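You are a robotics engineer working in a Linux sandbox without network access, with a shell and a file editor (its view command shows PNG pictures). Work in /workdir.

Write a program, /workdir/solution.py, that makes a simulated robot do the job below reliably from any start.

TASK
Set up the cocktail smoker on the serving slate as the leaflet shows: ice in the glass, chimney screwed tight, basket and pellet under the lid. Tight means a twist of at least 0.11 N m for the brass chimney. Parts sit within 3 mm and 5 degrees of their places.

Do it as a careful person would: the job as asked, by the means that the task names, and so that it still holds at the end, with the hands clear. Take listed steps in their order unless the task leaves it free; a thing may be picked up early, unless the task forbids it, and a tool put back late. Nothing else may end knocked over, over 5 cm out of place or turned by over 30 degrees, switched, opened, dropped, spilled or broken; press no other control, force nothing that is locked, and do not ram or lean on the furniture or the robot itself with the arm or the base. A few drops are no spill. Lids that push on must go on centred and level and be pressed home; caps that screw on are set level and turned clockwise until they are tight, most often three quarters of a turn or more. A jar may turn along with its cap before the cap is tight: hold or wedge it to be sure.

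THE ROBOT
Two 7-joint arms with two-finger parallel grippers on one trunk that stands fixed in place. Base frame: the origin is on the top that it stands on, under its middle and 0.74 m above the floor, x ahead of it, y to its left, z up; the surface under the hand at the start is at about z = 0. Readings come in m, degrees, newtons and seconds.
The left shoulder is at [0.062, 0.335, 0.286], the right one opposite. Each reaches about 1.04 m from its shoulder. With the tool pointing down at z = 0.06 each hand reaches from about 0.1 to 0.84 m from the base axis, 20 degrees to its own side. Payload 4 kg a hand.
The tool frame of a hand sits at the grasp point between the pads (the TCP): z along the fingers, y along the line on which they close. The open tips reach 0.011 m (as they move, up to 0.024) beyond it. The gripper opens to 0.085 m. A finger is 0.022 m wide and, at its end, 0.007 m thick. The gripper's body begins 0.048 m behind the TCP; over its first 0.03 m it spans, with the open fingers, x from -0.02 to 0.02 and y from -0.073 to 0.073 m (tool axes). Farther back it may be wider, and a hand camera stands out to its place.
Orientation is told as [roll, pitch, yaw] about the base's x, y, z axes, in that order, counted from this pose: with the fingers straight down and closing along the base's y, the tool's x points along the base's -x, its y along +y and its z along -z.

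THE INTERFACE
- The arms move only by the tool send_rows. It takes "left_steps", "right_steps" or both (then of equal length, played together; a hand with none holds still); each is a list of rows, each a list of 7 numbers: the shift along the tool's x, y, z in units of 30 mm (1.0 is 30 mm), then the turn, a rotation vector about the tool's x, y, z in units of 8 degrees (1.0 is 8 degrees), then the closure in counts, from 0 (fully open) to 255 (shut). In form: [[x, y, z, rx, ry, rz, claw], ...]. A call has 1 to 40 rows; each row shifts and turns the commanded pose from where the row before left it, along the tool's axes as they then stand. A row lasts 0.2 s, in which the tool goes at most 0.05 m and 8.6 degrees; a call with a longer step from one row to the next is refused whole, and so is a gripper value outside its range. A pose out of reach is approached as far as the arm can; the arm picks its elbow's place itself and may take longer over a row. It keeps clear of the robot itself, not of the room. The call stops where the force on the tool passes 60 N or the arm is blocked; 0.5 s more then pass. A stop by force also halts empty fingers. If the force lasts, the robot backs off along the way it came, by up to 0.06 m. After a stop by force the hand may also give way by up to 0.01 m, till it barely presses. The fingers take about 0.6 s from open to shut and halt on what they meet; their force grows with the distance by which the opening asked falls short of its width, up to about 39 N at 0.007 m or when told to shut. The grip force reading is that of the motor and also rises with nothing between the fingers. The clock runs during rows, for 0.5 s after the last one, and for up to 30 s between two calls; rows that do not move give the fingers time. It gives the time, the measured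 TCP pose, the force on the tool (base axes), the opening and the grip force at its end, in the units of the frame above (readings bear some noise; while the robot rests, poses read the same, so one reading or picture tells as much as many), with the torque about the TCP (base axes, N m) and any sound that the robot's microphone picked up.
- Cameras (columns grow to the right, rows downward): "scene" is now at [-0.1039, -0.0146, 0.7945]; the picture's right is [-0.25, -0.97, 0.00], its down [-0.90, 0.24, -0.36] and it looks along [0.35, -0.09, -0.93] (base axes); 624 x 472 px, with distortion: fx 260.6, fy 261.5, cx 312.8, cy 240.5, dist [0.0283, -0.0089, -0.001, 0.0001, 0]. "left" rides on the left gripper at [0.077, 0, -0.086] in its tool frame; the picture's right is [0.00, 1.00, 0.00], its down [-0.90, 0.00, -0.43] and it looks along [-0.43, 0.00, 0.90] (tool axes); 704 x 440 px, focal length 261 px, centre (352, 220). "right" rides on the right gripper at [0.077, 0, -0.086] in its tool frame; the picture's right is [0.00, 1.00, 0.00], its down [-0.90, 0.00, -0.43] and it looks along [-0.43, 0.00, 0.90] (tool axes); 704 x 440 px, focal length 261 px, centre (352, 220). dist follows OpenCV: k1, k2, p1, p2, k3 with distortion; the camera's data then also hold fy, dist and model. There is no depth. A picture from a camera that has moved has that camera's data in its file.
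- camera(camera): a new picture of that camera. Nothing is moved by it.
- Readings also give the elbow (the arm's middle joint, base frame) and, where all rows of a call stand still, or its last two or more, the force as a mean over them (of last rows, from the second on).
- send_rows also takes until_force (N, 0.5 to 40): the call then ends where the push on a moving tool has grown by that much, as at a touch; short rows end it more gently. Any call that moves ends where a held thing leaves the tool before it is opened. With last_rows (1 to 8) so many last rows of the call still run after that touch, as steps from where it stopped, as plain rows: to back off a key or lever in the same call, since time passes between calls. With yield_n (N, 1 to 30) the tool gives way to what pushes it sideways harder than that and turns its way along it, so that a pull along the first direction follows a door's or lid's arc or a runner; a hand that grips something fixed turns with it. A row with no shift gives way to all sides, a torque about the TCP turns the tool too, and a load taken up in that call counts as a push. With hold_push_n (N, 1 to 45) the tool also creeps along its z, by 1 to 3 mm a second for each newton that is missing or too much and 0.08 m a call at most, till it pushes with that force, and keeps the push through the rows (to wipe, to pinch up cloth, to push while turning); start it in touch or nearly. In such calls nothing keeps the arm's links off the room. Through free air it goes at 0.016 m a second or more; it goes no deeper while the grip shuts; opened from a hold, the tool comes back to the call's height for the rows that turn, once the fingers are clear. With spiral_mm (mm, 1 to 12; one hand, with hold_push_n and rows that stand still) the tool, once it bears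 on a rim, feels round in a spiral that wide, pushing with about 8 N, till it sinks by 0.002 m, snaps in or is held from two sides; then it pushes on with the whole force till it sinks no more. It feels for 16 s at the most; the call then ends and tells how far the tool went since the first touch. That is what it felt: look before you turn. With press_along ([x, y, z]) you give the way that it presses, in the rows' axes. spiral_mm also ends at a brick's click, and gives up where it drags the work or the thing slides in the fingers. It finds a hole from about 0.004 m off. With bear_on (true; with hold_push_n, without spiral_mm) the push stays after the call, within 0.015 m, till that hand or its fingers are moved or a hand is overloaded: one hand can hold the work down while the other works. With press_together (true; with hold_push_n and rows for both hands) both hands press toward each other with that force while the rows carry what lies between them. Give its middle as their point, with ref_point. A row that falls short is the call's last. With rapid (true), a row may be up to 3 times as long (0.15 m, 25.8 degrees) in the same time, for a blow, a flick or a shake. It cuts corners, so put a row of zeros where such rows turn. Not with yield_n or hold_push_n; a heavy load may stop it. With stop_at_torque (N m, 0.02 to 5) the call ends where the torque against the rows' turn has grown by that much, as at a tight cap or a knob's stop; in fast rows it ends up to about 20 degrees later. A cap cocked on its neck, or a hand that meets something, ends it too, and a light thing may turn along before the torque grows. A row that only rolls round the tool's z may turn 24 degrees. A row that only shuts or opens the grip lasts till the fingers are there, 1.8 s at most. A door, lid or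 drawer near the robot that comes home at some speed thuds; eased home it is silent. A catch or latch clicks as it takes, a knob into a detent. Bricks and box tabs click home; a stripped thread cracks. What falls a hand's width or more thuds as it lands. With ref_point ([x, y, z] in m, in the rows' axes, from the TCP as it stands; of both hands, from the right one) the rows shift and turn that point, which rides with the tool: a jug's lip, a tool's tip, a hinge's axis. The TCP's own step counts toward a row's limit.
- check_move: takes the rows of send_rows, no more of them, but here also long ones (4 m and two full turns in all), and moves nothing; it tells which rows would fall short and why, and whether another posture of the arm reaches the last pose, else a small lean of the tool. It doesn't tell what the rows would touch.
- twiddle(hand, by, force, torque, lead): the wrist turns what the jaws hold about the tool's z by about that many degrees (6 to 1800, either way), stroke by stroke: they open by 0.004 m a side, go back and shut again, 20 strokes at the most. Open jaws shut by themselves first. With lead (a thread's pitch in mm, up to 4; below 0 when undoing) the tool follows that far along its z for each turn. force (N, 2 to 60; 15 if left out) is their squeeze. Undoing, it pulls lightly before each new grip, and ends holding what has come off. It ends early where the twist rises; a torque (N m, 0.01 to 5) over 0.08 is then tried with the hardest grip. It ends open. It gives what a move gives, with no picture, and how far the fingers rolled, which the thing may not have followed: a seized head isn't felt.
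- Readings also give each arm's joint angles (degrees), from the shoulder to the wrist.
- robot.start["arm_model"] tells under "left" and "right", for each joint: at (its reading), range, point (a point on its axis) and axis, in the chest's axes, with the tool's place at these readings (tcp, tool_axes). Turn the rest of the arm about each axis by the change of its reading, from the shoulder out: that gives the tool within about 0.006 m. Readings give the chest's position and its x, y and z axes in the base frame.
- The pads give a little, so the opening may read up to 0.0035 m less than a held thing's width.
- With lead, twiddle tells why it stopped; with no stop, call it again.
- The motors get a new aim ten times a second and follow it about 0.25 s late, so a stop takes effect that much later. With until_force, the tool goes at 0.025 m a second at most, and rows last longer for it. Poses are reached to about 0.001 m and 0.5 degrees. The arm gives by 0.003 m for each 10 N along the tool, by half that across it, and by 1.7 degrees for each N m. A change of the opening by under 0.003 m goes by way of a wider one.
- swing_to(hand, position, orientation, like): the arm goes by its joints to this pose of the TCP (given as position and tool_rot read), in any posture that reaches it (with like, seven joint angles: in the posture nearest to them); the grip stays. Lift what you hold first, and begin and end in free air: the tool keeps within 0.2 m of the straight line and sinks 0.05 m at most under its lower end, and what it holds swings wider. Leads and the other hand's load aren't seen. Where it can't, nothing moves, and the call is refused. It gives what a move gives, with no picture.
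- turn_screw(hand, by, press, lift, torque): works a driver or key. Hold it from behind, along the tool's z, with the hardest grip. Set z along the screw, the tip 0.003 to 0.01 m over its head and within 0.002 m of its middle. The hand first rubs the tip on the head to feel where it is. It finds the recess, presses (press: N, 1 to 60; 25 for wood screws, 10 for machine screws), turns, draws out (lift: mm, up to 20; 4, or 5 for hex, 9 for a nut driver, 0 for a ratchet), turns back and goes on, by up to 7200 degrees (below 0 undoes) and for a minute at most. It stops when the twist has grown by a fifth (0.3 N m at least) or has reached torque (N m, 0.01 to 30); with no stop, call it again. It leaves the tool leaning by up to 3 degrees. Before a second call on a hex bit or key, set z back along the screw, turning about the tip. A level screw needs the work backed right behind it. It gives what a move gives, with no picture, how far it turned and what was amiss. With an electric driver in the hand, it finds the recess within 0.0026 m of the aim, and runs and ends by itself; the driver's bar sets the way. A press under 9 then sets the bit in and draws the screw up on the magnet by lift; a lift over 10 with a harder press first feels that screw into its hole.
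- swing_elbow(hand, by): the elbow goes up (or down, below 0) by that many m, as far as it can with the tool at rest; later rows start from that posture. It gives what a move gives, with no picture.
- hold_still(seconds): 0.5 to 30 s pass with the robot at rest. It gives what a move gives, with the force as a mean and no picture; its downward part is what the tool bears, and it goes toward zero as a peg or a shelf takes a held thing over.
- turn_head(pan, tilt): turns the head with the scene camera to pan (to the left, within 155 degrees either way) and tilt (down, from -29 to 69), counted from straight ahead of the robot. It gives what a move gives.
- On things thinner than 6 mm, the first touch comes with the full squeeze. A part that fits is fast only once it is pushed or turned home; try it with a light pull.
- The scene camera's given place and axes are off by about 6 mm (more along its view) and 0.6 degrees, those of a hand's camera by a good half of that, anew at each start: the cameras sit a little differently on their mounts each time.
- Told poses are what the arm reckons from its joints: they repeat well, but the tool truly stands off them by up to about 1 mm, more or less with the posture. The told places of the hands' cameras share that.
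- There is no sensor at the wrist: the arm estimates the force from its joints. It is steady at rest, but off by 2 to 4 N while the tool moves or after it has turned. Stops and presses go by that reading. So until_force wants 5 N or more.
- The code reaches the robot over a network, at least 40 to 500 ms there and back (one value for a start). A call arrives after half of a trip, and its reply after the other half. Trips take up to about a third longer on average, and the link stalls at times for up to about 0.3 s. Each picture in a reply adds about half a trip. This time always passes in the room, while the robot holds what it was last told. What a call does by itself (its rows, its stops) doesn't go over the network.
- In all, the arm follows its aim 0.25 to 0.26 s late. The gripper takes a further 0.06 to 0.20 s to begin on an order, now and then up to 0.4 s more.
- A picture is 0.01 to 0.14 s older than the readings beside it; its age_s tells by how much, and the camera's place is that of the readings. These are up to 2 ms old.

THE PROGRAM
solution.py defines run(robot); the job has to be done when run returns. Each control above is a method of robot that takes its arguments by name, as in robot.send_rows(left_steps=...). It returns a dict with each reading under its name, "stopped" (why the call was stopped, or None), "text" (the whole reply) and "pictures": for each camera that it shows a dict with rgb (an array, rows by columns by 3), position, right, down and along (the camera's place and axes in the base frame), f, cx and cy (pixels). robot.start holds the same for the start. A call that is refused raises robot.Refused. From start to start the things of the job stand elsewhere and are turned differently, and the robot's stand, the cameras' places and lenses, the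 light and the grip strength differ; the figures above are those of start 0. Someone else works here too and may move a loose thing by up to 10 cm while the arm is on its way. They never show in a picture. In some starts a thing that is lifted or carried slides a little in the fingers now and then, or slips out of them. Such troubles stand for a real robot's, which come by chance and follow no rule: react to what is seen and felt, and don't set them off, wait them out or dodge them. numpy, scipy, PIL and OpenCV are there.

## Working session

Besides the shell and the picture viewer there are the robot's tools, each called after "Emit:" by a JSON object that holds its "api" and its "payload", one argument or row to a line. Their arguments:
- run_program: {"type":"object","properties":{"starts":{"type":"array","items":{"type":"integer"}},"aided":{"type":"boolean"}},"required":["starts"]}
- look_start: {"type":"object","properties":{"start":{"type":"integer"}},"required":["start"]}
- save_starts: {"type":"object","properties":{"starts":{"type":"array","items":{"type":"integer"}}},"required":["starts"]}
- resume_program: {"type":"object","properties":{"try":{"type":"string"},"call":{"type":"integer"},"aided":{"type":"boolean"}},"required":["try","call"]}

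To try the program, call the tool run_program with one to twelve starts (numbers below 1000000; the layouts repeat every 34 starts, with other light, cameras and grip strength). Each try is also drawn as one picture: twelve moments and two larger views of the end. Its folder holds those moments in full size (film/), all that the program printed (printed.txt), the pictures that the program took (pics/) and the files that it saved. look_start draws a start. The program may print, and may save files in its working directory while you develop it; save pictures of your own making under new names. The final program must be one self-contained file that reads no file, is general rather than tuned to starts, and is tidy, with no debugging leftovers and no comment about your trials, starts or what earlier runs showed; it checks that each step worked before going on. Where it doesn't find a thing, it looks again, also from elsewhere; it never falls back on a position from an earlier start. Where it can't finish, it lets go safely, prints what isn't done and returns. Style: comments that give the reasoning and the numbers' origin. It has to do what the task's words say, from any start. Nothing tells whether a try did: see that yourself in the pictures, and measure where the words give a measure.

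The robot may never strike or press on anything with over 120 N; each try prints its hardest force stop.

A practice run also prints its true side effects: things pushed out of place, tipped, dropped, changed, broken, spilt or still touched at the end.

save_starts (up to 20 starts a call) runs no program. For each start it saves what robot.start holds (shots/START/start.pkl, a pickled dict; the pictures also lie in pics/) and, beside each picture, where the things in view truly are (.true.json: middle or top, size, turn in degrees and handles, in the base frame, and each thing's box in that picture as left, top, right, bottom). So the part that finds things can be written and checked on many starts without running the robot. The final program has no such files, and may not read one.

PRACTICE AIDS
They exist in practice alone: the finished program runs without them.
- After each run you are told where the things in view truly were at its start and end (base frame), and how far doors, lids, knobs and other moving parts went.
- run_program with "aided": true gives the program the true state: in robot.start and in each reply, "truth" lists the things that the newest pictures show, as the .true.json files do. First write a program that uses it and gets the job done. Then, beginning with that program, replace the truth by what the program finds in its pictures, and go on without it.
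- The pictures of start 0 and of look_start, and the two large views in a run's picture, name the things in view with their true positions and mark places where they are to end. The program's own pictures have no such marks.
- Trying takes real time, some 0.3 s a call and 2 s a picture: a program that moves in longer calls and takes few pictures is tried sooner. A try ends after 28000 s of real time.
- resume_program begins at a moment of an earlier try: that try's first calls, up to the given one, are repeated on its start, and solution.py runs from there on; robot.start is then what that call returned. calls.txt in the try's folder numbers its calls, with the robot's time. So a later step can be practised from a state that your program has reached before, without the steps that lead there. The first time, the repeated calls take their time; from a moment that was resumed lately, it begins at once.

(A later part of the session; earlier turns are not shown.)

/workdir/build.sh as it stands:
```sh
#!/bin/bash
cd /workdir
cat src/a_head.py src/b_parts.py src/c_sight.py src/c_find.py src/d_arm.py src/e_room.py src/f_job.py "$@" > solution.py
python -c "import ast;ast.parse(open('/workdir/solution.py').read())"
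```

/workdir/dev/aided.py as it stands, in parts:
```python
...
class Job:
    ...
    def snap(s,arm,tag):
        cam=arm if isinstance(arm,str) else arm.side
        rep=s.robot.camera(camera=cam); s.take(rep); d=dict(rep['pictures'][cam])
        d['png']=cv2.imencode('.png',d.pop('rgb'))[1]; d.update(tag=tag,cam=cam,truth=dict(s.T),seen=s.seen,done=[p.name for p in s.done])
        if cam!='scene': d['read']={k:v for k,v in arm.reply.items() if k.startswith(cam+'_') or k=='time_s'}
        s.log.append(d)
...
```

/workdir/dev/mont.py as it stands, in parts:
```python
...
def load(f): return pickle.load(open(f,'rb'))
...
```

Emit:
{"api": "run_program", "payload": {
  "starts": [20001,20005,20009,20013,20017,20021,20025,20029],
  "aided": true
}}

```text
start 20001: the program ran to its end; ended at 336 s after 168 calls; force stops 0; side effects: none; picture: runs/047_start20001/film.png
truly, at the start (base frame, m): serving slate middle [0.317, -0.107, 0.009], turned -88.0 degrees; rocks glass middle [0.202, 0.138, 0.042], turned 76.0 degrees; ice block middle [0.393, 0.15, 0.018], turned 157.0 degrees; rim seal middle [0.202, -0.154, 0.006], turned 171.0 degrees; smoke top middle [0.425, 0.045, 0.018], turned -90.0 degrees; mesh basket middle [0.415, -0.054, 0.012], turned -40.0 degrees; wood pellet middle [0.2, -0.223, 0.016], turned 61.0 degrees; snuffer lid middle [0.198, -0.015, 0.035], turned -29.0 degrees; bar torch middle [0.304, -0.364, 0.054], turned 109.0 degrees; brass chimney middle [0.417, -0.126, 0.014], turned -11.0 degrees; smoker leaflet middle [0.579, -0.075, 0.133], turned -90.0 degrees; ice dish middle [0.33, 0.105, 0.005], turned -90.0 degrees; thumb nut middle [0.34, 0.215, 0.01], turned -90.0 degrees; button plate middle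 [0.425, 0.28, 0.014], turned -90.0 degrees; plate rest middle [0.425, 0.28, 0.006], turned -90.0 degrees; thumb nut middle [0.285, 0.215, 0.01], turned -90.0 degrees
truly, at the end (base frame, m): serving slate middle [0.317, -0.107, 0.009], turned -88.0 degrees; rocks glass middle [0.317, -0.078, 0.05], turned 44.0 degrees; ice block middle [0.317, -0.078, 0.04], turned 88.0 degrees; rim seal middle [0.202, -0.154, 0.006], turned 171.0 degrees; smoke top middle [0.425, 0.045, 0.018], turned -90.0 degrees; mesh basket middle [0.415, -0.054, 0.012], turned -40.0 degrees; wood pellet middle [0.2, -0.223, 0.016], turned 61.0 degrees; snuffer lid middle [0.198, -0.015, 0.035], turned -29.0 degrees; bar torch middle [0.304, -0.364, 0.054], turned 109.0 degrees; brass chimney middle [0.417, -0.126, 0.014], turned -11.0 degrees; smoker leaflet middle [0.579, -0.075, 0.133], turned -90.0 degrees; ice dish middle [0.33, 0.105, 0.005], turned -90.0 degrees; thumb nut middle [0.34, 0.215, 0.01], turned -90.0 degrees; thumb nut middle [0.285, 0.215, 0.01], turned -90.0 degrees; valve holder middle [0.32, 0.645, 0.009], turned -90.0 degrees; yellow button middle [0.223, 0.253, 0.007], turned -90.0 degrees
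EMPTY False   seen ice block r v23 55 q0.19 [322
cpu 47 pics 35

start 20005: the program ran to its end; ended at 445 s after 224 calls; force stops 0; side effects: none; picture: runs/047_start20005/film.png
truly, at the start (base frame, m): serving slate middle [0.353, -0.119, 0.009], turned -91.0 degrees; rocks glass middle [0.114, 0.046, 0.042], turned 25.0 degrees; ice block middle [0.541, 0.123, 0.018], turned -171.0 degrees; rim seal middle [0.274, 0.061, 0.006], turned -152.0 degrees; smoke top middle [0.475, -0.005, 0.018], turned -90.0 degrees; mesh basket middle [0.431, -0.348, 0.012], turned -54.0 degrees; wood pellet middle [0.488, -0.29, 0.016], turned -147.0 degrees; snuffer lid middle [0.368, -0.28, 0.035], turned 22.0 degrees; bar torch middle [0.128, -0.066, 0.054], turned -165.0 degrees; brass chimney middle [0.159, -0.141, 0.014], turned 157.0 degrees; smoker leaflet middle [0.629, -0.125, 0.133], turned -90.0 degrees; ice dish middle [0.38, 0.055, 0.005], turned -90.0 degrees; button plate middle [0.475, 0.23, 0.014], turned -90.0 degrees; thumb nut middle [0.39, 0.165, 0.01], turned -90.0 degrees; plate rest middle [0.475, 0.23, 0.006], turned -90.0 degrees; thumb nut middle [0.335, 0.165, 0.01], turned -90.0 degrees
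truly, at the end (base frame, m): serving slate middle [0.353, -0.119, 0.009], turned -91.0 degrees; rocks glass middle [0.355, -0.09, 0.05], turned 22.0 degrees; ice block middle [0.354, -0.091, 0.04], turned -82.0 degrees; rim seal middle [0.274, 0.061, 0.006], turned -152.0 degrees; smoke top middle [0.475, -0.005, 0.018], turned -90.0 degrees; mesh basket middle [0.431, -0.348, 0.012], turned -54.0 degrees; wood pellet middle [0.488, -0.29, 0.016], turned -147.0 degrees; snuffer lid middle [0.368, -0.28, 0.035], turned 22.0 degrees; bar torch middle [0.128, -0.066, 0.054], turned -165.0 degrees; brass chimney middle [0.159, -0.141, 0.014], turned 157.0 degrees; ice dish middle [0.38, 0.055, 0.005], turned -90.0 degrees; smoker leaflet middle [0.629, -0.125, 0.133], turned -90.0 degrees; thumb nut middle [0.335, 0.165, 0.01], turned -90.0 degrees; thumb nut middle [0.39, 0.165, 0.01], turned -90.0 degrees; yellow button middle [0.273, 0.203, 0.007], turned -90.0 degrees; button plate middle [0.475, 0.23, 0.014], turned -90.0 degrees
EMPTY False   seen ice block r v23 55 q0.19 [362
the right hand stopped 436 mm short
cpu 62 pics 46

start 20009: the program ran to its end; ended at 339 s after 158 calls; force stops 0; side effects: none; picture: runs/047_start20009/film.png
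truly, at the start (base frame, m): serving slate middle [0.284, -0.203, 0.009], turned -99.0 degrees; rocks glass middle [0.147, 0.106, 0.042], turned -179.0 degrees; ice block middle [0.394, -0.32, 0.018], turned 129.0 degrees; rim seal middle [0.13, -0.047, 0.006], turned 106.0 degrees; smoke top middle [0.425, -0.055, 0.018], turned -90.0 degrees; mesh basket middle [0.126, -0.149, 0.012], turned -42.0 degrees; wood pellet middle [0.266, -0.036, 0.016], turned -150.0 degrees; snuffer lid middle [0.418, -0.167, 0.035], turned 115.0 degrees; bar torch middle [0.422, -0.403, 0.054], turned -10.0 degrees; brass chimney middle [0.27, -0.399, 0.014], turned 43.0 degrees; smoker leaflet middle [0.579, -0.175, 0.133], turned -90.0 degrees; ice dish middle [0.33, 0.005, 0.005], turned -90.0 degrees; button plate middle [0.425, 0.18, 0.014], turned -90.0 degrees; thumb nut middle [0.34, 0.115, 0.01], turned -90.0 degrees; plate rest middle [0.425, 0.18, 0.006], turned -90.0 degrees; thumb nut middle [0.285, 0.115, 0.01], turned -90.0 degrees
truly, at the end (base frame, m): serving slate middle [0.284, -0.203, 0.009], turned -99.0 degrees; rocks glass middle [0.289, -0.174, 0.05], turned 137.0 degrees; ice block middle [0.289, -0.174, 0.04], turned 81.0 degrees; rim seal middle [0.13, -0.047, 0.006], turned 106.0 degrees; smoke top middle [0.425, -0.055, 0.018], turned -90.0 degrees; mesh basket middle [0.126, -0.149, 0.012], turned -42.0 degrees; wood pellet middle [0.266, -0.036, 0.016], turned -150.0 degrees; snuffer lid middle [0.418, -0.167, 0.035], turned 115.0 degrees; bar torch middle [0.422, -0.403, 0.054], turned -10.0 degrees; brass chimney middle [0.27, -0.399, 0.014], turned 43.0 degrees; ice dish middle [0.33, 0.005, 0.005], turned -90.0 degrees; thumb nut middle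 [0.34, 0.115, 0.01], turned -90.0 degrees; thumb nut middle [0.285, 0.115, 0.01], turned -90.0 degrees; smoker leaflet middle [0.579, -0.175, 0.133], turned -90.0 degrees; yellow button middle [0.223, 0.153, 0.007], turned -90.0 degrees; button plate middle [0.425, 0.18, 0.014], turned -90.0 degrees
EMPTY False   seen ice block r v23 55 q0.15 [292
cpu 45 pics 33

start 20013: the program ran to its end; ended at 311 s after 152 calls; force stops 0; side effects: none; picture: runs/047_start20013/film.png
truly, at the start (base frame, m): serving slate middle [0.315, -0.112, 0.009], turned -89.0 degrees; rocks glass middle [0.135, 0.04, 0.042], turned 110.0 degrees; ice block middle [0.462, 0.025, 0.018], turned 175.0 degrees; rim seal middle [0.136, -0.107, 0.006], turned 27.0 degrees; smoke top middle [0.447, -0.063, 0.018], turned -88.0 degrees; mesh basket middle [0.359, -0.417, 0.012], turned 108.0 degrees; wood pellet middle [0.342, -0.311, 0.016], turned 101.0 degrees; snuffer lid middle [0.16, -0.284, 0.035], turned -34.0 degrees; bar torch middle [0.452, -0.337, 0.054], turned -66.0 degrees; brass chimney middle [0.426, -0.232, 0.014], turned -57.0 degrees; smoker leaflet middle [0.629, -0.125, 0.133], turned -90.0 degrees; ice dish middle [0.38, 0.055, 0.005], turned -90.0 degrees; thumb nut middle [0.39, 0.165, 0.01], turned -90.0 degrees; button plate middle [0.475, 0.23, 0.014], turned -90.0 degrees; plate rest middle [0.475, 0.23, 0.006], turned -90.0 degrees; thumb nut middle [0.335, 0.165, 0.01], turned -90.0 degrees
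truly, at the end (base frame, m): serving slate middle [0.315, -0.112, 0.009], turned -89.0 degrees; rocks glass middle [0.315, -0.083, 0.05], turned 104.0 degrees; ice block middle [0.315, -0.083, 0.04], turned 91.0 degrees; rim seal middle [0.136, -0.107, 0.006], turned 27.0 degrees; smoke top middle [0.447, -0.063, 0.018], turned -88.0 degrees; mesh basket middle [0.359, -0.417, 0.012], turned 108.0 degrees; wood pellet middle [0.342, -0.311, 0.016], turned 101.0 degrees; snuffer lid middle [0.16, -0.284, 0.035], turned -34.0 degrees; bar torch middle [0.452, -0.337, 0.054], turned -66.0 degrees; brass chimney middle [0.426, -0.232, 0.014], turned -57.0 degrees; ice dish middle [0.38, 0.055, 0.005], turned -90.0 degrees; smoker leaflet middle [0.629, -0.125, 0.133], turned -90.0 degrees; thumb nut middle [0.335, 0.165, 0.01], turned -90.0 degrees; thumb nut middle [0.39, 0.165, 0.01], turned -90.0 degrees; yellow button middle [0.273, 0.203, 0.007], turned -90.0 degrees; button plate middle [0.475, 0.23, 0.014], turned -90.0 degrees
EMPTY False   seen ice block r v23 55 q0.20 [319
cpu 43 pics 33

start 20017: the program ran to its end; ended at 439 s after 210 calls; force stops 0; side effects: none; picture: runs/047_start20017/film.png
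truly, at the start (base frame, m): serving slate middle [0.358, -0.096, 0.009], turned -93.0 degrees; rocks glass middle [0.223, 0.106, 0.042], turned -73.0 degrees; ice block middle [0.234, -0.024, 0.018], turned -59.0 degrees; rim seal middle [0.144, -0.119, 0.006], turned 88.0 degrees; smoke top middle [0.475, -0.005, 0.018], turned -90.0 degrees; mesh basket middle [0.328, -0.381, 0.012], turned -137.0 degrees; wood pellet middle [0.184, -0.237, 0.016], turned -147.0 degrees; snuffer lid middle [0.467, -0.138, 0.035], turned 40.0 degrees; bar torch middle [0.28, -0.278, 0.054], turned -96.0 degrees; brass chimney middle [0.46, -0.297, 0.014], turned -38.0 degrees; ice dish middle [0.38, 0.055, 0.005], turned -90.0 degrees; thumb nut middle [0.39, 0.165, 0.01], turned -90.0 degrees; thumb nut middle [0.335, 0.165, 0.01], turned -90.0 degrees; smoker leaflet middle [0.629, -0.125, 0.133], turned -90.0 degrees; yellow button middle [0.273, 0.203, 0.007], turned -90.0 degrees; button plate middle [0.475, 0.23, 0.014], turned -90.0 degrees
truly, at the end (base frame, m): serving slate middle [0.358, -0.096, 0.009], turned -93.0 degrees; rocks glass middle [0.361, -0.069, 0.05], turned -128.0 degrees; ice block middle [0.36, -0.069, 0.04], turned -93.0 degrees; rim seal middle [0.144, -0.119, 0.006], turned 88.0 degrees; smoke top middle [0.475, -0.005, 0.018], turned -90.0 degrees; mesh basket middle [0.328, -0.381, 0.012], turned -137.0 degrees; wood pellet middle [0.184, -0.237, 0.016], turned -147.0 degrees; snuffer lid middle [0.467, -0.138, 0.035], turned 40.0 degrees; bar torch middle [0.28, -0.278, 0.054], turned -96.0 degrees; brass chimney middle [0.46, -0.297, 0.014], turned -38.0 degrees; ice dish middle [0.38, 0.055, 0.005], turned -90.0 degrees; thumb nut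 middle [0.39, 0.165, 0.01], turned -90.0 degrees; thumb nut middle [0.335, 0.165, 0.01], turned -90.0 degrees; smoker leaflet middle [0.629, -0.125, 0.133], turned -90.0 degrees; yellow button middle [0.273, 0.203, 0.007], turned -90.0 degrees; button plate middle [0.475, 0.23, 0.014], turned -90.0 degrees
stopped in row 3 (right hand): the held thing left the tool; the comma
EMPTY False   seen ice block r v36 55 q0.19 [366
cpu 70 pics 46

start 20021: the program ran to its end; ended at 335 s after 157 calls; force stops 0; side effects: none; picture: runs/047_start20021/film.png
truly, at the start (base frame, m): serving slate middle [0.262, -0.001, 0.009], turned -89.0 degrees; rocks glass middle [0.097, 0.068, 0.042], turned 165.0 degrees; ice block middle [0.272, 0.208, 0.018], turned -136.0 degrees; rim seal middle [0.157, -0.194, 0.006], turned -115.0 degrees; smoke top middle [0.066, 0.201, 0.018], turned 50.0 degrees; mesh basket middle [0.159, -0.278, 0.012], turned 75.0 degrees; wood pellet middle [0.051, -0.115, 0.016], turned -109.0 degrees; snuffer lid middle [0.309, -0.171, 0.035], turned -51.0 degrees; bar torch middle [0.285, -0.264, 0.054], turned -109.0 degrees; brass chimney middle [0.158, -0.093, 0.014], turned 132.0 degrees; smoker leaflet middle [0.524, -0.031, 0.133], turned -89.0 degrees; ice dish middle [0.302, 0.161, 0.005], turned -77.0 degrees; button plate middle [0.375, 0.33, 0.014], turned -90.0 degrees; thumb nut middle [0.29, 0.265, 0.01], turned -90.0 degrees; thumb nut middle [0.235, 0.265, 0.01], turned -90.0 degrees; soda gun leaflet middle [0.529, 0.48, 0.133], turned -90.0 degrees
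truly, at the end (base frame, m): serving slate middle [0.262, -0.001, 0.009], turned -89.0 degrees; rocks glass middle [0.262, 0.028, 0.05], turned 136.0 degrees; ice block middle [0.263, 0.027, 0.04], turned -94.0 degrees; rim seal middle [0.157, -0.194, 0.006], turned -115.0 degrees; smoke top middle [0.066, 0.201, 0.018], turned 50.0 degrees; mesh basket middle [0.159, -0.278, 0.012], turned 75.0 degrees; wood pellet middle [0.051, -0.115, 0.016], turned -109.0 degrees; snuffer lid middle [0.309, -0.171, 0.035], turned -51.0 degrees; bar torch middle [0.285, -0.264, 0.054], turned -109.0 degrees; brass chimney middle [0.158, -0.093, 0.014], turned 132.0 degrees; smoker leaflet middle [0.524, -0.031, 0.133], turned -89.0 degrees; ice dish middle [0.302, 0.161, 0.005], turned -77.0 degrees; thumb nut middle [0.29, 0.265, 0.01], turned -90.0 degrees; thumb nut middle [0.235, 0.265, 0.01], turned -90.0 degrees; yellow button middle [0.173, 0.303, 0.007], turned -90.0 degrees; button plate middle [0.375, 0.33, 0.014], turned -90.0 degrees
EMPTY False   seen ice block r v23 55 q0.20 [263
cpu 44 pics 33

start 20025: the program ran to its end; ended at 489 s after 198 calls; force stops 0; side effects: none; picture: runs/047_start20025/film.png
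truly, at the start (base frame, m): serving slate middle [0.304, -0.061, 0.009], turned -91.0 degrees; rocks glass middle [0.419, -0.1, 0.042], turned -20.0 degrees; ice block middle [0.443, 0.141, 0.018], turned 169.0 degrees; rim seal middle [0.15, -0.032, 0.006], turned 128.0 degrees; smoke top middle [0.425, 0.045, 0.018], turned -90.0 degrees; mesh basket middle [0.218, -0.246, 0.012], turned -74.0 degrees; wood pellet middle [0.454, -0.301, 0.016], turned 66.0 degrees; snuffer lid middle [0.123, -0.192, 0.035], turned -165.0 degrees; bar torch middle [0.308, -0.237, 0.054], turned 85.0 degrees; brass chimney middle [0.249, -0.302, 0.014], turned 97.0 degrees; ice dish middle [0.33, 0.105, 0.005], turned -90.0 degrees; smoker leaflet middle [0.582, -0.021, 0.133], turned -90.0 degrees; thumb nut middle [0.34, 0.215, 0.01], turned -90.0 degrees; thumb nut middle [0.285, 0.215, 0.01], turned -90.0 degrees; button plate middle [0.425, 0.28, 0.014], turned -90.0 degrees; plate rest middle [0.425, 0.28, 0.006], turned -90.0 degrees
truly, at the end (base frame, m): serving slate middle [0.304, -0.061, 0.009], turned -91.0 degrees; rocks glass middle [0.305, -0.034, 0.05], turned -50.0 degrees; ice block middle [0.304, -0.031, 0.04], turned 88.0 degrees; rim seal middle [0.15, -0.032, 0.006], turned 128.0 degrees; smoke top middle [0.425, 0.045, 0.018], turned -90.0 degrees; mesh basket middle [0.218, -0.246, 0.012], turned -74.0 degrees; wood pellet middle [0.454, -0.301, 0.016], turned 66.0 degrees; snuffer lid middle [0.123, -0.192, 0.035], turned -165.0 degrees; bar torch middle [0.308, -0.237, 0.054], turned 85.0 degrees; brass chimney middle [0.249, -0.302, 0.014], turned 97.0 degrees; ice dish middle [0.33, 0.105, 0.005], turned -90.0 degrees; thumb nut middle [0.285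, 0.215, 0.01], turned -90.0 degrees; thumb nut middle [0.34, 0.215, 0.01], turned -90.0 degrees; yellow button middle [0.223, 0.253, 0.007], turned -90.0 degrees; blue button middle [0.215, 0.299, 0.007], turned -90.0 degrees; smoker leaflet middle [0.582, -0.021, 0.133], turned -90.0 degrees
the rocks glass is not where it was
EMPTY False   seen ice block l v33 55 q0.16 [311
cpu 71 pics 45

start 20029: the program ran to its end; ended at 313 s after 151 calls; force stops 0; side effects: none; picture: runs/047_start20029/film.png
truly, at the start (base frame, m): serving slate middle [0.285, -0.151, 0.009], turned -77.0 degrees; rocks glass middle [0.231, 0.035, 0.042], turned -88.0 degrees; ice block middle [0.038, -0.125, 0.018], turned 24.0 degrees; rim seal middle [0.144, -0.163, 0.006], turned 79.0 degrees; smoke top middle [0.425, -0.055, 0.018], turned -90.0 degrees; mesh basket middle [0.41, -0.223, 0.012], turned -77.0 degrees; wood pellet middle [0.182, -0.231, 0.016], turned -178.0 degrees; snuffer lid middle [0.282, -0.351, 0.035], turned 48.0 degrees; bar torch middle [0.373, -0.307, 0.054], turned 119.0 degrees; brass chimney middle [0.175, -0.369, 0.014], turned -1.0 degrees; ice dish middle [0.33, 0.005, 0.005], turned -90.0 degrees; thumb nut middle [0.34, 0.115, 0.01], turned -90.0 degrees; smoker leaflet middle [0.579, -0.175, 0.133], turned -90.0 degrees; thumb nut middle [0.285, 0.115, 0.01], turned -90.0 degrees; button plate middle [0.425, 0.18, 0.014], turned -90.0 degrees; plate rest middle [0.425, 0.18, 0.006], turned -90.0 degrees
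truly, at the end (base frame, m): serving slate middle [0.285, -0.151, 0.009], turned -77.0 degrees; rocks glass middle [0.279, -0.123, 0.05], turned -101.0 degrees; ice block middle [0.279, -0.123, 0.04], turned 105.0 degrees; rim seal middle [0.144, -0.163, 0.006], turned 79.0 degrees; smoke top middle [0.425, -0.055, 0.018], turned -90.0 degrees; mesh basket middle [0.41, -0.223, 0.012], turned -77.0 degrees; wood pellet middle [0.182, -0.231, 0.016], turned -178.0 degrees; snuffer lid middle [0.282, -0.351, 0.035], turned 48.0 degrees; bar torch middle [0.373, -0.307, 0.054], turned 119.0 degrees; brass chimney middle [0.175, -0.369, 0.014], turned -1.0 degrees; ice dish middle [0.33, 0.005, 0.005], turned -90.0 degrees; thumb nut middle [0.34, 0.115, 0.01], turned -90.0 degrees; thumb nut middle [0.285, 0.115, 0.01], turned -90.0 degrees; smoker leaflet middle [0.579, -0.175, 0.133], turned -90.0 degrees; yellow button middle [0.223, 0.153, 0.007], turned -90.0 degrees; button plate middle [0.425, 0.18, 0.014], turned -90.0 degrees
EMPTY False   seen ice block r v23 55 q0.20 [285
cpu 44 pics 33
```

```bash
cd /workdir; ./build.sh; for d in runs/047*; do echo $d; sed -n '/EMPTY/,$p' $d/out.txt | grep "EMPTY\| 55 q\|DONE ice" | cut -c1-125; done
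```

```text
runs/047_start20001
EMPTY False   seen ice block r v23 55 q0.19 [322
  seen ice block r v31 55 q0.49 [317.8 -77.6 22.0] tilt 0.0 err[0.8 -0.6 0.0] y-1.1 ttilt 0
  seen ice block r v33 55 q0.52 [317.2 -77.9 22.0] tilt 0.0 err[0.2 0.1 0.0] y-0.7 ttilt 0
DONE ice block off [0.3 0.3 0.0] true rel[0.0 0.0] z0.0 axis [1.0 0.6] [1.0 1.0] t 336.2 #168
runs/047_start20005
EMPTY False   seen ice block r v23 55 q0.19 [362
  seen ice block r v42 55 q0.65 [352.1 -90.9 22.0] tilt 0.0 err[0.1 -0.9 0.0] y-0.2 ttilt 0
  seen ice block r v44 55 q0.64 [354.0 -91.1 22.0] tilt 0.0 err[-0.0 -0.1 0.0] y-0.7 ttilt 0
DONE ice block off [-1.7 -0.3 0.0] true rel[-1.0 -1.0] z0.0 axis [-0.6 -0.0] [0.5 0.0] t 445.2 #224
runs/047_start20009
EMPTY False   seen ice block r v23 55 q0.15 [292
  seen ice block l v31 55 q0.36 [288.9 -173.6 22.0] tilt 0.0 err[-0.1 0.4 0.0] y-0.6 ttilt 0
DONE ice block off [-0.6 -0.4 0.0] true rel[0.0 0.0] z0.0 axis [-0.6 0.9] [0.6 1.3] t 338.7 #158
runs/047_start20013
EMPTY False   seen ice block r v23 55 q0.20 [319
  seen ice block r v31 55 q0.58 [314.1 -82.6 22.0] tilt 0.0 err[-0.9 0.4 0.0] y0.2 ttilt 0
DONE ice block off [-0.7 -0.1 0.0] true rel[0.0 0.0] z0.0 axis [-0.1 0.7] [0.5 1.0] t 311.2 #152
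runs/047_start20017
EMPTY False   seen ice block r v36 55 q0.19 [366
  seen ice block l v44 55 q0.52 [361.1 -69.1 22.0] tilt 0.0 err[1.1 -0.1 0.0] y0.2 ttilt 0
DONE ice block off [-0.8 -0.5 0.0] true rel[-1.0 0.0] z0.0 axis [-0.2 -1.1] [0.5 -1.0] t 438.8 #210
runs/047_start20021
EMPTY False   seen ice block r v23 55 q0.20 [263
  seen ice block r v31 55 q0.48 [262.7 26.9 22.0] tilt 0.0 err[-0.3 -0.1 0.0] y-0.2 ttilt 0
DONE ice block off [0.4 -0.4 0.0] true rel[1.0 -1.0] z0.0 axis [1.1 0.4] [1.5 0.0] t 335.0 #157
runs/047_start20025
EMPTY False   seen ice block l v33 55 q0.16 [311
  seen ice block r v41 55 q0.46 [303.7 -29.4 22.0] tilt 0.0 err[-1.3 0.6 0.0] y-0.5 ttilt 0
  seen ice block r v43 55 q0.45 [303.8 -30.6 22.0] tilt 0.1 err[-0.2 0.4 0.0] y-0.2 ttilt 0
DONE ice block off [-0.3 2.5 0.0] true rel[-1.0 3.0] z0.0 axis [0.2 1.0] [-0.5 2.0] t 488.0 #198
runs/047_start20029
EMPTY False   seen ice block r v23 55 q0.20 [285
  seen ice block l v31 55 q0.58 [279.4 -122.1 22.0] tilt 0.0 err[0.4 0.9 0.0] y0.3 ttilt 0
DONE ice block off [0.2 0.0 0.0] true rel[0.0 0.0] z0.0 axis [0.4 0.9] [0.3 0.7] t 312.5 #151
```

```bash
cd /workdir; cut -c1-230 runs/047_start20005/out.txt; sed -n 105,135p runs/047_start20005/calls.txt | tr '\n' ';'; ls runs/047_start20005/film
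```

```text
 
  seen rocks glass r v15 1 q0.62 [114.9 44.5 0.1] tilt 0.3 err[0.9 -1.5 0.1] ttilt 0
  plan right [231.   0.] [224.   0.] cost 0.0
  take rocks glass v17 q0.55 moved [-0.1 0.3 0.1] err[0.9 -1.1 0.3] ttilt 0
  put_in serving slate v20 q0.68 moved [0.1 0.0 -0.0] err[1.0 -0.2 -0.5] y-0.2 ttilt 0
  down [0.2 -0.1 0.5] F [ 0.4 -1.  -2.1] true rel[0.5 1.0] z0.0
  seen rocks glass r v21 1 q0.75 [355.2 -91.0 8.3] tilt 0.2 err[0.2 -1.0 0.3] ttilt 0
DONE rocks glass off [0.6 0.1 0.3] true rel[1.5 1.0] z0.0 axis [0.6 0.1] [1.5 1.0] t 225.3 #100
  seen ice block r v23 1 q0.12 [360.4 -89.0 22.0] tilt 0.0 err[-180.6 -212.0 22.0] y-18.6 ttilt 0
  seen ice block r v23 55 q0.19 [362.2 -90.6 22.0] tilt 0.0 err[-178.8 -213.6 22.0] y37.9 ttilt 0
EMPTY False   seen ice block r v23 55 q0.19 [362
  seen ice block r v25 1 q0.61 [541.4 122.1 0.0] tilt 0.1 err[0.4 -0.9 0.0] y-0.6 ttilt 0
  plan right [368. -25.] [179. -25.] cost 10.8
   #125 check_move ['(row 9: joint 6 at its end (1 is at the shoul']++++++
   #132 send_rows ['right hand out of reach, approached as far as the arm can: row 26 (row 26: joint 6 at its end (1 is ']
   #133 send_rows ['right hand out of reach, approached as far as the arm can: row 1 (row 1: joint 6 at its end (1 is at']
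the right hand stopped 436 mm short
  seen ice block l v36 1 q0.66 [540.5 122.8 -0.0] tilt 0.1 err[-0.5 -0.2 -0.0] y-0.1 ttilt 0
  plan right [189.  30.] [269.  30.] cost 10.7
  take ice block v38 q0.58 moved [0.5 -0.7 -0.1] err[0.1 -0.9 -0.1] y0.6 ttilt 0
  SLID v41 q0.33 [-0.0 0.0 -2.8] [-0.1 -0.  -0.9] err[0.4 0.1 -2.1] y0.1 ttilt 0
  put_in rocks glass v41 q0.69 moved [0.2 0.8 -0.0] err[0.4 -0.3 0.3] ttilt 0
  down [0.1 0.0 1.0] F [0.1 0.7 0.5] true rel[0.0 0.0] z43.0
  seen ice block r v42 1 q0.65 [352.1 -90.9 22.0] tilt 0.0 err[0.1 -0.9 0.0] y-0.2 ttilt 0
  seen ice block r v42 55 q0.65 [352.1 -90.9 22.0] tilt 0.0 err[0.1 -0.9 0.0] y-0.2 ttilt 0
  seen ice block r v44 1 q0.64 [354.0 -91.1 22.0] tilt 0.0 err[-0.0 -0.1 0.0] y-0.7 ttilt 0
  seen ice block r v44 55 q0.64 [354.0 -91.1 22.0] tilt 0.0 err[-0.0 -0.1 0.0] y-0.7 ttilt 0
DONE ice block off [-1.7 -0.3 0.0] true rel[-1.0 -1.0] z0.0 axis [-0.6 -0.0] [0.5 0.0] t 445.2 #224
cpu 62 pics 46
105 231.8 s check_move;106 236.5 s send_rows;107 236.6 s camera;108 236.7 s check_move;109 236.8 s check_move;110 241.8 s send_rows;111 241.8 s camera;112 243.8 s check_move;113 246.1 s send_rows;114 250.0 s swing_to;115 250.0 s check_move;116 250.3 s check_move;117 257.9 s send_rows;118 257.9 s camera;119 258.0 s check_move;120 258.2 s check_move;121 264.3 s send_rows;122 264.4 s camera;123 264.8 s check_move;124 266.1 s send_rows;125 266.4 s check_move;126 266.5 s check_move;127 266.5 s check_move;128 266.6 s check_move;129 266.6 s check_move;130 266.7 s check_move;131 266.8 s check_move;132 272.8 s send_rows;133 273.6 s send_rows;134 274.3 s send_rows;135 278.6 s swing_to;00_0s.png
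01_27s.png
02_45s.png
03_75s.png
04_98s.png
05_125s.png
06_175s.png
07_209s.png
08_258s.png
09_328s.png
10_391s.png
11_445s.png
```

View /workdir/runs/047_start20005/film.png

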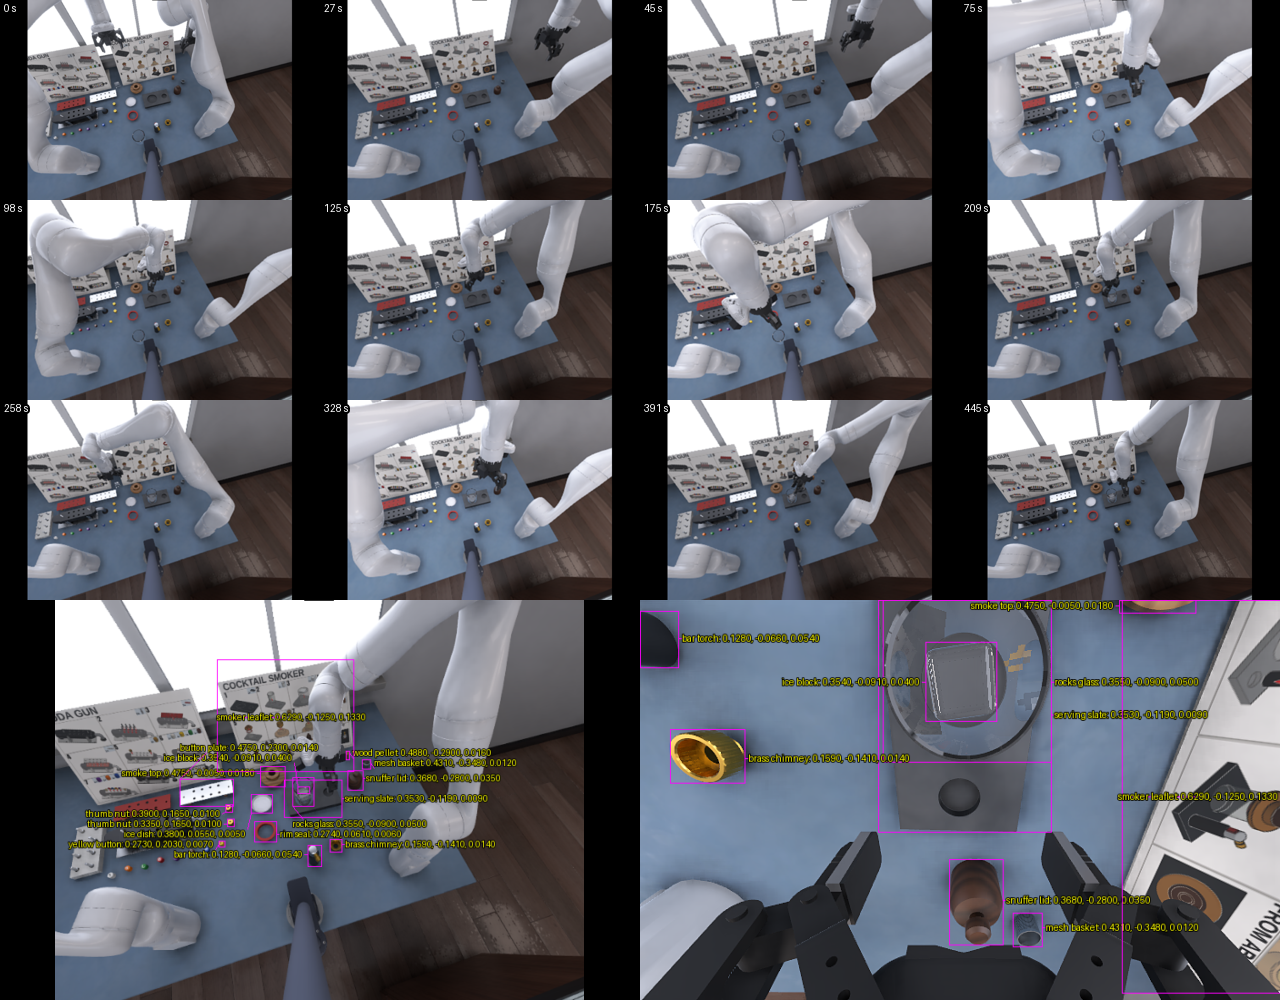

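```bash
cd /workdir; grep -A1 "++++++" runs/03[0-9]*/out.txt runs/04*/out.txt | cut -c1-190; echo; grep "out of reach, appr" runs/03[0-9]*/out.txt runs/04*/out.txt | cut -c1-150; for d in runs/03[0-9]*/ runs/04[0-3]*/; do n=${d##*start}; n=${n%/}; [ $((n%34)) = 13 ] && { echo $d; grep -A3 -m1 "seen ice" $d/out.txt | cut -c1-150; }; done; grep -h "plan" runs/03[0-9]*/out.txt runs/04*/out.txt | awk '{print $NF}' | sort -n | tail -22 | tr '\n' ' '
```

```text
runs/034_start3415/out.txt:   #363 check_move ['(row 4: the arm would meet the other arm; sho']++++++
runs/034_start3415/out.txt-   #370 send_rows ['left hand out of reach, approached as far as the arm can: row 7 (row 7: the arm would meet the other']
--
runs/034_start3415/out.txt:   #536 check_move ["(row 1: the arm would meet the robot's body; "]++++++
runs/034_start3415/out.txt-   #543 send_rows ['right hand out of reach, approached as far as the arm can: row 1 (row 1: the arm would meet the robo']
--
runs/035_start3419/out.txt:   #213 check_move ['(row 4: joint 6, 7 at its end (1 is at the sh']++++++
runs/035_start3419/out.txt-   #220 send_rows ['right hand out of reach, approached as far as the arm can: row 5 (row 5: joint 6, 7 at its end (1 is']
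--
runs/038_start3405/out.txt:   #171 check_move ['(row 5: the arm would meet the other arm; sho']++++++
runs/038_start3405/out.txt-   #178 send_rows ['left hand out of reach, approached as far as the arm can: row 8 (row 8: the arm would meet the other']
--
runs/038_start3410/out.txt:   #362 check_move ['(row 1: joint 4 at its end (1 is at the shoul']++++++
runs/038_start3410/out.txt-   #369 send_rows ['left hand out of reach, approached as far as the arm can: row 3 (row 3: joint 4 at its end (1 is at ']
--
runs/038_start3410/out.txt:   #416 check_move ['(row 3: joint 6 at its end (1 is at the shoul']++++++
runs/038_start3410/out.txt-   #423 send_rows ['left hand out of reach, approached as far as the arm can: row 13 (row 13: joint 6 at its end (1 is a']
--
runs/039_start5/out.txt:   #86 check_move ['(row 1: joint 6 at its end (1 is at the shoul']++++++
runs/039_start5/out.txt-   #93 send_rows ['right hand out of reach, approached as far as the arm can: row 1 (row 1: joint 6 at its end (1 is at']
--
runs/041_start3431/out.txt:   #67 check_move ["(row 1: the arm would meet the robot's body; "]++++++
runs/041_start3431/out.txt-   #74 send_rows ['right hand out of reach, approached as far as the arm can: row 1 (row 1: the arm would meet the robo']
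--
runs/041_start3431/out.txt:   #77 check_move ["(row 1: the arm would meet the robot's body; "]++++++
runs/041_start3431/out.txt-   #84 send_rows ['right hand out of reach, approached as far as the arm can: row 1 (row 1: the arm would meet the robo']
--
runs/041_start3431/out.txt:   #87 check_move ["(row 1: the arm would meet the robot's body; "]++++++
runs/041_start3431/out.txt-   #94 send_rows ['right hand out of reach, approached as far as the arm can: row 1 (row 1: the arm would meet the robo']
--
runs/041_start3431/out.txt:   #97 check_move ["(row 1: the arm would meet the robot's body; "]++++++
runs/041_start3431/out.txt-   #104 send_rows ['right hand out of reach, approached as far as the arm can: row 1 (row 1: the arm would meet the robo']
--
runs/041_start3431/out.txt:   #107 check_move ["(row 1: the arm would meet the robot's body; "]++++++
runs/041_start3431/out.txt-   #114 send_rows ['right hand out of reach, approached as far as the arm can: row 1 (row 1: the arm would meet the robo']
--
runs/041_start3431/out.txt:   #117 check_move ["(row 1: the arm would meet the robot's body; "]++++++
runs/041_start3431/out.txt-   #124 send_rows ['right hand out of reach, approached as far as the arm can: row 1 (row 1: the arm would meet the robo']
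--
runs/041_start3431/out.txt:   #127 check_move ["(row 1: the arm would meet the robot's body; "]++++++
runs/041_start3431/out.txt-   #134 send_rows ['right hand out of reach, approached as far as the arm can: row 1 (row 1: the arm would meet the robo']
--
runs/041_start3431/out.txt:   #137 check_move ["(row 1: the arm would meet the robot's body; "]++++++
runs/041_start3431/out.txt-   #144 send_rows ['right hand out of reach, approached as far as the arm can: row 1 (row 1: the arm would meet the robo']
--
runs/041_start3431/out.txt:   #147 check_move ["(row 1: the arm would meet the robot's body; "]++++++
runs/041_start3431/out.txt-   #154 send_rows ['right hand out of reach, approached as far as the arm can: row 1 (row 1: the arm would meet the robo']
--
runs/041_start3431/out.txt:   #157 check_move ["(row 1: the arm would meet the robot's body; "]++++++
runs/041_start3431/out.txt-   #164 send_rows ['right hand out of reach, approached as far as the arm can: row 1 (row 1: the arm would meet the robo']
--
runs/041_start3431/out.txt:   #167 check_move ["(row 1: the arm would meet the robot's body; "]++++++
runs/041_start3431/out.txt-   #174 send_rows ['right hand out of reach, approached as far as the arm can: row 1 (row 1: the arm would meet the robo']
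--
runs/041_start3431/out.txt:   #177 check_move ["(row 1: the arm would meet the robot's body; "]++++++
runs/041_start3431/out.txt-   #184 send_rows ['right hand out of reach, approached as far as the arm can: row 1 (row 1: the arm would meet the robo']
--
runs/041_start3431/out.txt:   #187 check_move ["(row 1: the arm would meet the robot's body; "]++++++
runs/041_start3431/out.txt-   #194 send_rows ['right hand out of reach, approached as far as the arm can: row 1 (row 1: the arm would meet the robo']
--
runs/041_start3431/out.txt:   #197 check_move ["(row 1: the arm would meet the robot's body; "]++++++
runs/041_start3431/out.txt-   #204 send_rows ['right hand out of reach, approached as far as the arm can: row 1 (row 1: the arm would meet the robo']
--
runs/041_start3431/out.txt:   #207 check_move ["(row 1: the arm would meet the robot's body; "]++++++
runs/041_start3431/out.txt-   #214 send_rows ['right hand out of reach, approached as far as the arm can: row 1 (row 1: the arm would meet the robo']
--
runs/041_start3431/out.txt:   #217 check_move ["(row 1: the arm would meet the robot's body; "]++++++
runs/041_start3431/out.txt-   #224 send_rows ['right hand out of reach, approached as far as the arm can: row 1 (row 1: the arm would meet the robo']
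--
runs/041_start3431/out.txt:   #227 check_move ["(row 1: the arm would meet the robot's body; "]++++++
runs/041_start3431/out.txt-   #234 send_rows ['right hand out of reach, approached as far as the arm can: row 1 (row 1: the arm would meet the robo']
--
runs/041_start3431/out.txt:   #237 check_move ["(row 1: the arm would meet the robot's body; "]++++++
runs/041_start3431/out.txt-   #244 send_rows ['right hand out of reach, approached as far as the arm can: row 1 (row 1: the arm would meet the robo']
--
runs/041_start3431/out.txt:   #247 check_move ["(row 1: the arm would meet the robot's body; "]++++++
runs/041_start3431/out.txt-   #254 send_rows ['right hand out of reach, approached as far as the arm can: row 1 (row 1: the arm would meet the robo']
--
runs/047_start20005/out.txt:   #125 check_move ['(row 9: joint 6 at its end (1 is at the shoul']++++++
runs/047_start20005/out.txt-   #132 send_rows ['right hand out of reach, approached as far as the arm can: row 26 (row 26: joint 6 at its end (1 is ']

runs/034_start3415/out.txt:   #370 send_rows ['left hand out of reach, approached as far as the arm can: row 7 (row 7: the arm would meet the other']
runs/034_start3415/out.txt:   #535 send_rows ['right hand out of reach, approached as far as the arm can: row 2 (row 2: the arm would meet the robo']
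runs/034_start3415/out.txt:   #543 send_rows ['right hand out of reach, approached as far as the arm can: row 1 (row 1: the arm would meet the robo']
runs/035_start3419/out.txt:   #220 send_rows ['right hand out of reach, approached as far as the arm can: row 5 (row 5: joint 6, 7 at its end (1 is']
runs/038_start3405/out.txt:   #178 send_rows ['left hand out of reach, approached as far as the arm can: row 8 (row 8: the arm would meet the other']
runs/038_start3410/out.txt:   #369 send_rows ['left hand out of reach, approached as far as the arm can: row 3 (row 3: joint 4 at its end (1 is at ']
runs/038_start3410/out.txt:   #423 send_rows ['left hand out of reach, approached as far as the arm can: row 13 (row 13: joint 6 at its end (1 is a']
runs/039_start5/out.txt:   #85 send_rows ['right hand out of reach, approached as far as the arm can: row 4 (row 4: joint 6 at its end (1 is at']
runs/039_start5/out.txt:   #93 send_rows ['right hand out of reach, approached as far as the arm can: row 1 (row 1: joint 6 at its end (1 is at']
runs/041_start3431/out.txt:   #64 send_rows ['right hand out of reach, approached as far as the arm can: row 1 (row 1: the arm would meet the robo']
runs/041_start3431/out.txt:   #65 send_rows ['right hand out of reach, approached as far as the arm can: row 1 (row 1: the arm would meet the robo']
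runs/041_start3431/out.txt:   #74 send_rows ['right hand out of reach, approached as far as the arm can: row 1 (row 1: the arm would meet the robo']
runs/041_start3431/out.txt:   #75 send_rows ['right hand out of reach, approached as far as the arm can: row 1 (row 1: the arm would meet the robo']
runs/041_start3431/out.txt:   #84 send_rows ['right hand out of reach, approached as far as the arm can: row 1 (row 1: the arm would meet the robo']
runs/041_start3431/out.txt:   #85 send_rows ['right hand out of reach, approached as far as the arm can: row 1 (row 1: the arm would meet the robo']
runs/041_start3431/out.txt:   #94 send_rows ['right hand out of reach, approached as far as the arm can: row 1 (row 1: the arm would meet the robo']
runs/041_start3431/out.txt:   #95 send_rows ['right hand out of reach, approached as far as the arm can: row 1 (row 1: the arm would meet the robo']
runs/041_start3431/out.txt:   #104 send_rows ['right hand out of reach, approached as far as the arm can: row 1 (row 1: the arm would meet the robo']
runs/041_start3431/out.txt:   #105 send_rows ['right hand out of reach, approached as far as the arm can: row 1 (row 1: the arm would meet the robo']
runs/041_start3431/out.txt:   #114 send_rows ['right hand out of reach, approached as far as the arm can: row 1 (row 1: the arm would meet the robo']
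runs/041_start3431/out.txt:   #115 send_rows ['right hand out of reach, approached as far as the arm can: row 1 (row 1: the arm would meet the robo']
runs/041_start3431/out.txt:   #124 send_rows ['right hand out of reach, approached as far as the arm can: row 1 (row 1: the arm would meet the robo']
runs/041_start3431/out.txt:   #125 send_rows ['right hand out of reach, approached as far as the arm can: row 1 (row 1: the arm would meet the robo']
runs/041_start3431/out.txt:   #134 send_rows ['right hand out of reach, approached as far as the arm can: row 1 (row 1: the arm would meet the robo']
runs/041_start3431/out.txt:   #135 send_rows ['right hand out of reach, approached as far as the arm can: row 1 (row 1: the arm would meet the robo']
runs/041_start3431/out.txt:   #144 send_rows ['right hand out of reach, approached as far as the arm can: row 1 (row 1: the arm would meet the robo']
runs/041_start3431/out.txt:   #145 send_rows ['right hand out of reach, approached as far as the arm can: row 1 (row 1: the arm would meet the robo']
runs/041_start3431/out.txt:   #154 send_rows ['right hand out of reach, approached as far as the arm can: row 1 (row 1: the arm would meet the robo']
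runs/041_start3431/out.txt:   #155 send_rows ['right hand out of reach, approached as far as the arm can: row 1 (row 1: the arm would meet the robo']
runs/041_start3431/out.txt:   #164 send_rows ['right hand out of reach, approached as far as the arm can: row 1 (row 1: the arm would meet the robo']
runs/041_start3431/out.txt:   #165 send_rows ['right hand out of reach, approached as far as the arm can: row 1 (row 1: the arm would meet the robo']
runs/041_start3431/out.txt:   #174 send_rows ['right hand out of reach, approached as far as the arm can: row 1 (row 1: the arm would meet the robo']
runs/041_start3431/out.txt:   #175 send_rows ['right hand out of reach, approached as far as the arm can: row 1 (row 1: the arm would meet the robo']
runs/041_start3431/out.txt:   #184 send_rows ['right hand out of reach, approached as far as the arm can: row 1 (row 1: the arm would meet the robo']
runs/041_start3431/out.txt:   #185 send_rows ['right hand out of reach, approached as far as the arm can: row 1 (row 1: the arm would meet the robo']
runs/041_start3431/out.txt:   #194 send_rows ['right hand out of reach, approached as far as the arm can: row 1 (row 1: the arm would meet the robo']
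runs/041_start3431/out.txt:   #195 send_rows ['right hand out of reach, approached as far as the arm can: row 1 (row 1: the arm would meet the robo']
runs/041_start3431/out.txt:   #204 send_rows ['right hand out of reach, approached as far as the arm can: row 1 (row 1: the arm would meet the robo']
runs/041_start3431/out.txt:   #205 send_rows ['right hand out of reach, approached as far as the arm can: row 1 (row 1: the arm would meet the robo']
runs/041_start3431/out.txt:   #214 send_rows ['right hand out of reach, approached as far as the arm can: row 1 (row 1: the arm would meet the robo']
runs/041_start3431/out.txt:   #215 send_rows ['right hand out of reach, approached as far as the arm can: row 1 (row 1: the arm would meet the robo']
runs/041_start3431/out.txt:   #224 send_rows ['right hand out of reach, approached as far as the arm can: row 1 (row 1: the arm would meet the robo']
runs/041_start3431/out.txt:   #225 send_rows ['right hand out of reach, approached as far as the arm can: row 1 (row 1: the arm would meet the robo']
runs/041_start3431/out.txt:   #234 send_rows ['right hand out of reach, approached as far as the arm can: row 1 (row 1: the arm would meet the robo']
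runs/041_start3431/out.txt:   #235 send_rows ['right hand out of reach, approached as far as the arm can: row 1 (row 1: the arm would meet the robo']
runs/041_start3431/out.txt:   #244 send_rows ['right hand out of reach, approached as far as the arm can: row 1 (row 1: the arm would meet the robo']
runs/041_start3431/out.txt:   #245 send_rows ['right hand out of reach, approached as far as the arm can: row 1 (row 1: the arm would meet the robo']
runs/041_start3431/out.txt:   #254 send_rows ['right hand out of reach, approached as far as the arm can: row 1 (row 1: the arm would meet the robo']
runs/041_start3431/out.txt:   #255 send_rows ['right hand out of reach, approached as far as the arm can: row 1 (row 1: the arm would meet the robo']
runs/047_start20005/out.txt:   #132 send_rows ['right hand out of reach, approached as far as the arm can: row 26 (row 26: joint 6 at its end (1 is ']
runs/047_start20005/out.txt:   #133 send_rows ['right hand out of reach, approached as far as the arm can: row 1 (row 1: joint 6 at its end (1 is at']
runs/038_start3413/
  seen ice block r v23 1 q0.53 [541.2 122.9 -0.0] tilt 0.1 err[0.2 -0.1 -0.0] y-1.1 ttilt 0
  plan right [368. -15.] [179. -15.] cost 10.9
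  take ice block v25 q0.46 moved [0.0 -0.4 0.3] err[0.3 -0.5 0.3] y0.2 ttilt 0
  put_in rocks glass v28 q0.65 moved [0.4 0.2 0.2] err[0.7 -0.4 1.6] ttilt 0
2.3 2.3 2.3 2.3 2.3 2.4 2.4 2.4 2.5 2.6 2.8 3.0 3.6 7.6 9.4 10.1 10.7 10.8 10.9 11.2 13.1 13.5 
```

```bash
cd /workdir/dev; export OMP_NUM_THREADS=1; cat > /tmp/q.py <<'EOF'
import sys; sys.path.insert(0,'/workdir/dev')
from vl import *
import pickle
L=pickle.load(open('/workdir/runs/047_start20005/log.pkl','rb'))
for i in (25,26,27,38,39):
    d=L[i]; c=d['cam']; print(i,d['n'],d['tag'],d['read'][c+'_position'],d['read'][c+'_tool_rot'],d['read'][c+'_joint angles'])
ims=[cv2.imdecode(L[i]['png'],1)[:,:,::-1] for i in (26,36,38,39)]
cv2.imwrite('/tmp/m.png',np.vstack([np.hstack(ims[:2]),np.hstack(ims[2:4])]))
print(list(pickle.load(open('/workdir/runs/047_start20005/snap.pkl','rb'))))
EOF
python /tmp/q.py
```

```text
25 118 look_closely/inspect/find [0.5178, 0.1237, 0.1238] [0.0, 15.1, 179.9] [38.7, 50.3, -23.7, 69.3, 36.0, 58.4, -71.1]
26 122 look_closely/inspect/find [0.5415, 0.1244, 0.1769] [0.1, 0.1, 90.1] [38.9, 57.2, -14.7, 39.2, 12.3, 84.7, -138.0]
27 138 survey/survey/_run/run [0.349, -0.4695, 0.3295] [0.4, -0.4, 131.2] [-15.1, 2.0, 11.1, 100.4, -0.2, 78.2, -22.6]
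38 178 take/put_in/advance [0.5131, 0.1211, 0.0766] [-0.3, 30.2, -171.2] [55.1, 46.7, 0.6, 90.3, 46.5, 28.9, -84.5]
39 181 take/put_in/advance/advance [0.5296, 0.1199, 0.0506] [0.2, 29.9, -170.4] [54.0, 50.2, 1.4, 88.6, 47.2, 26.7, -83.9]
[55, 89, 111, 158, 193, 212]
```

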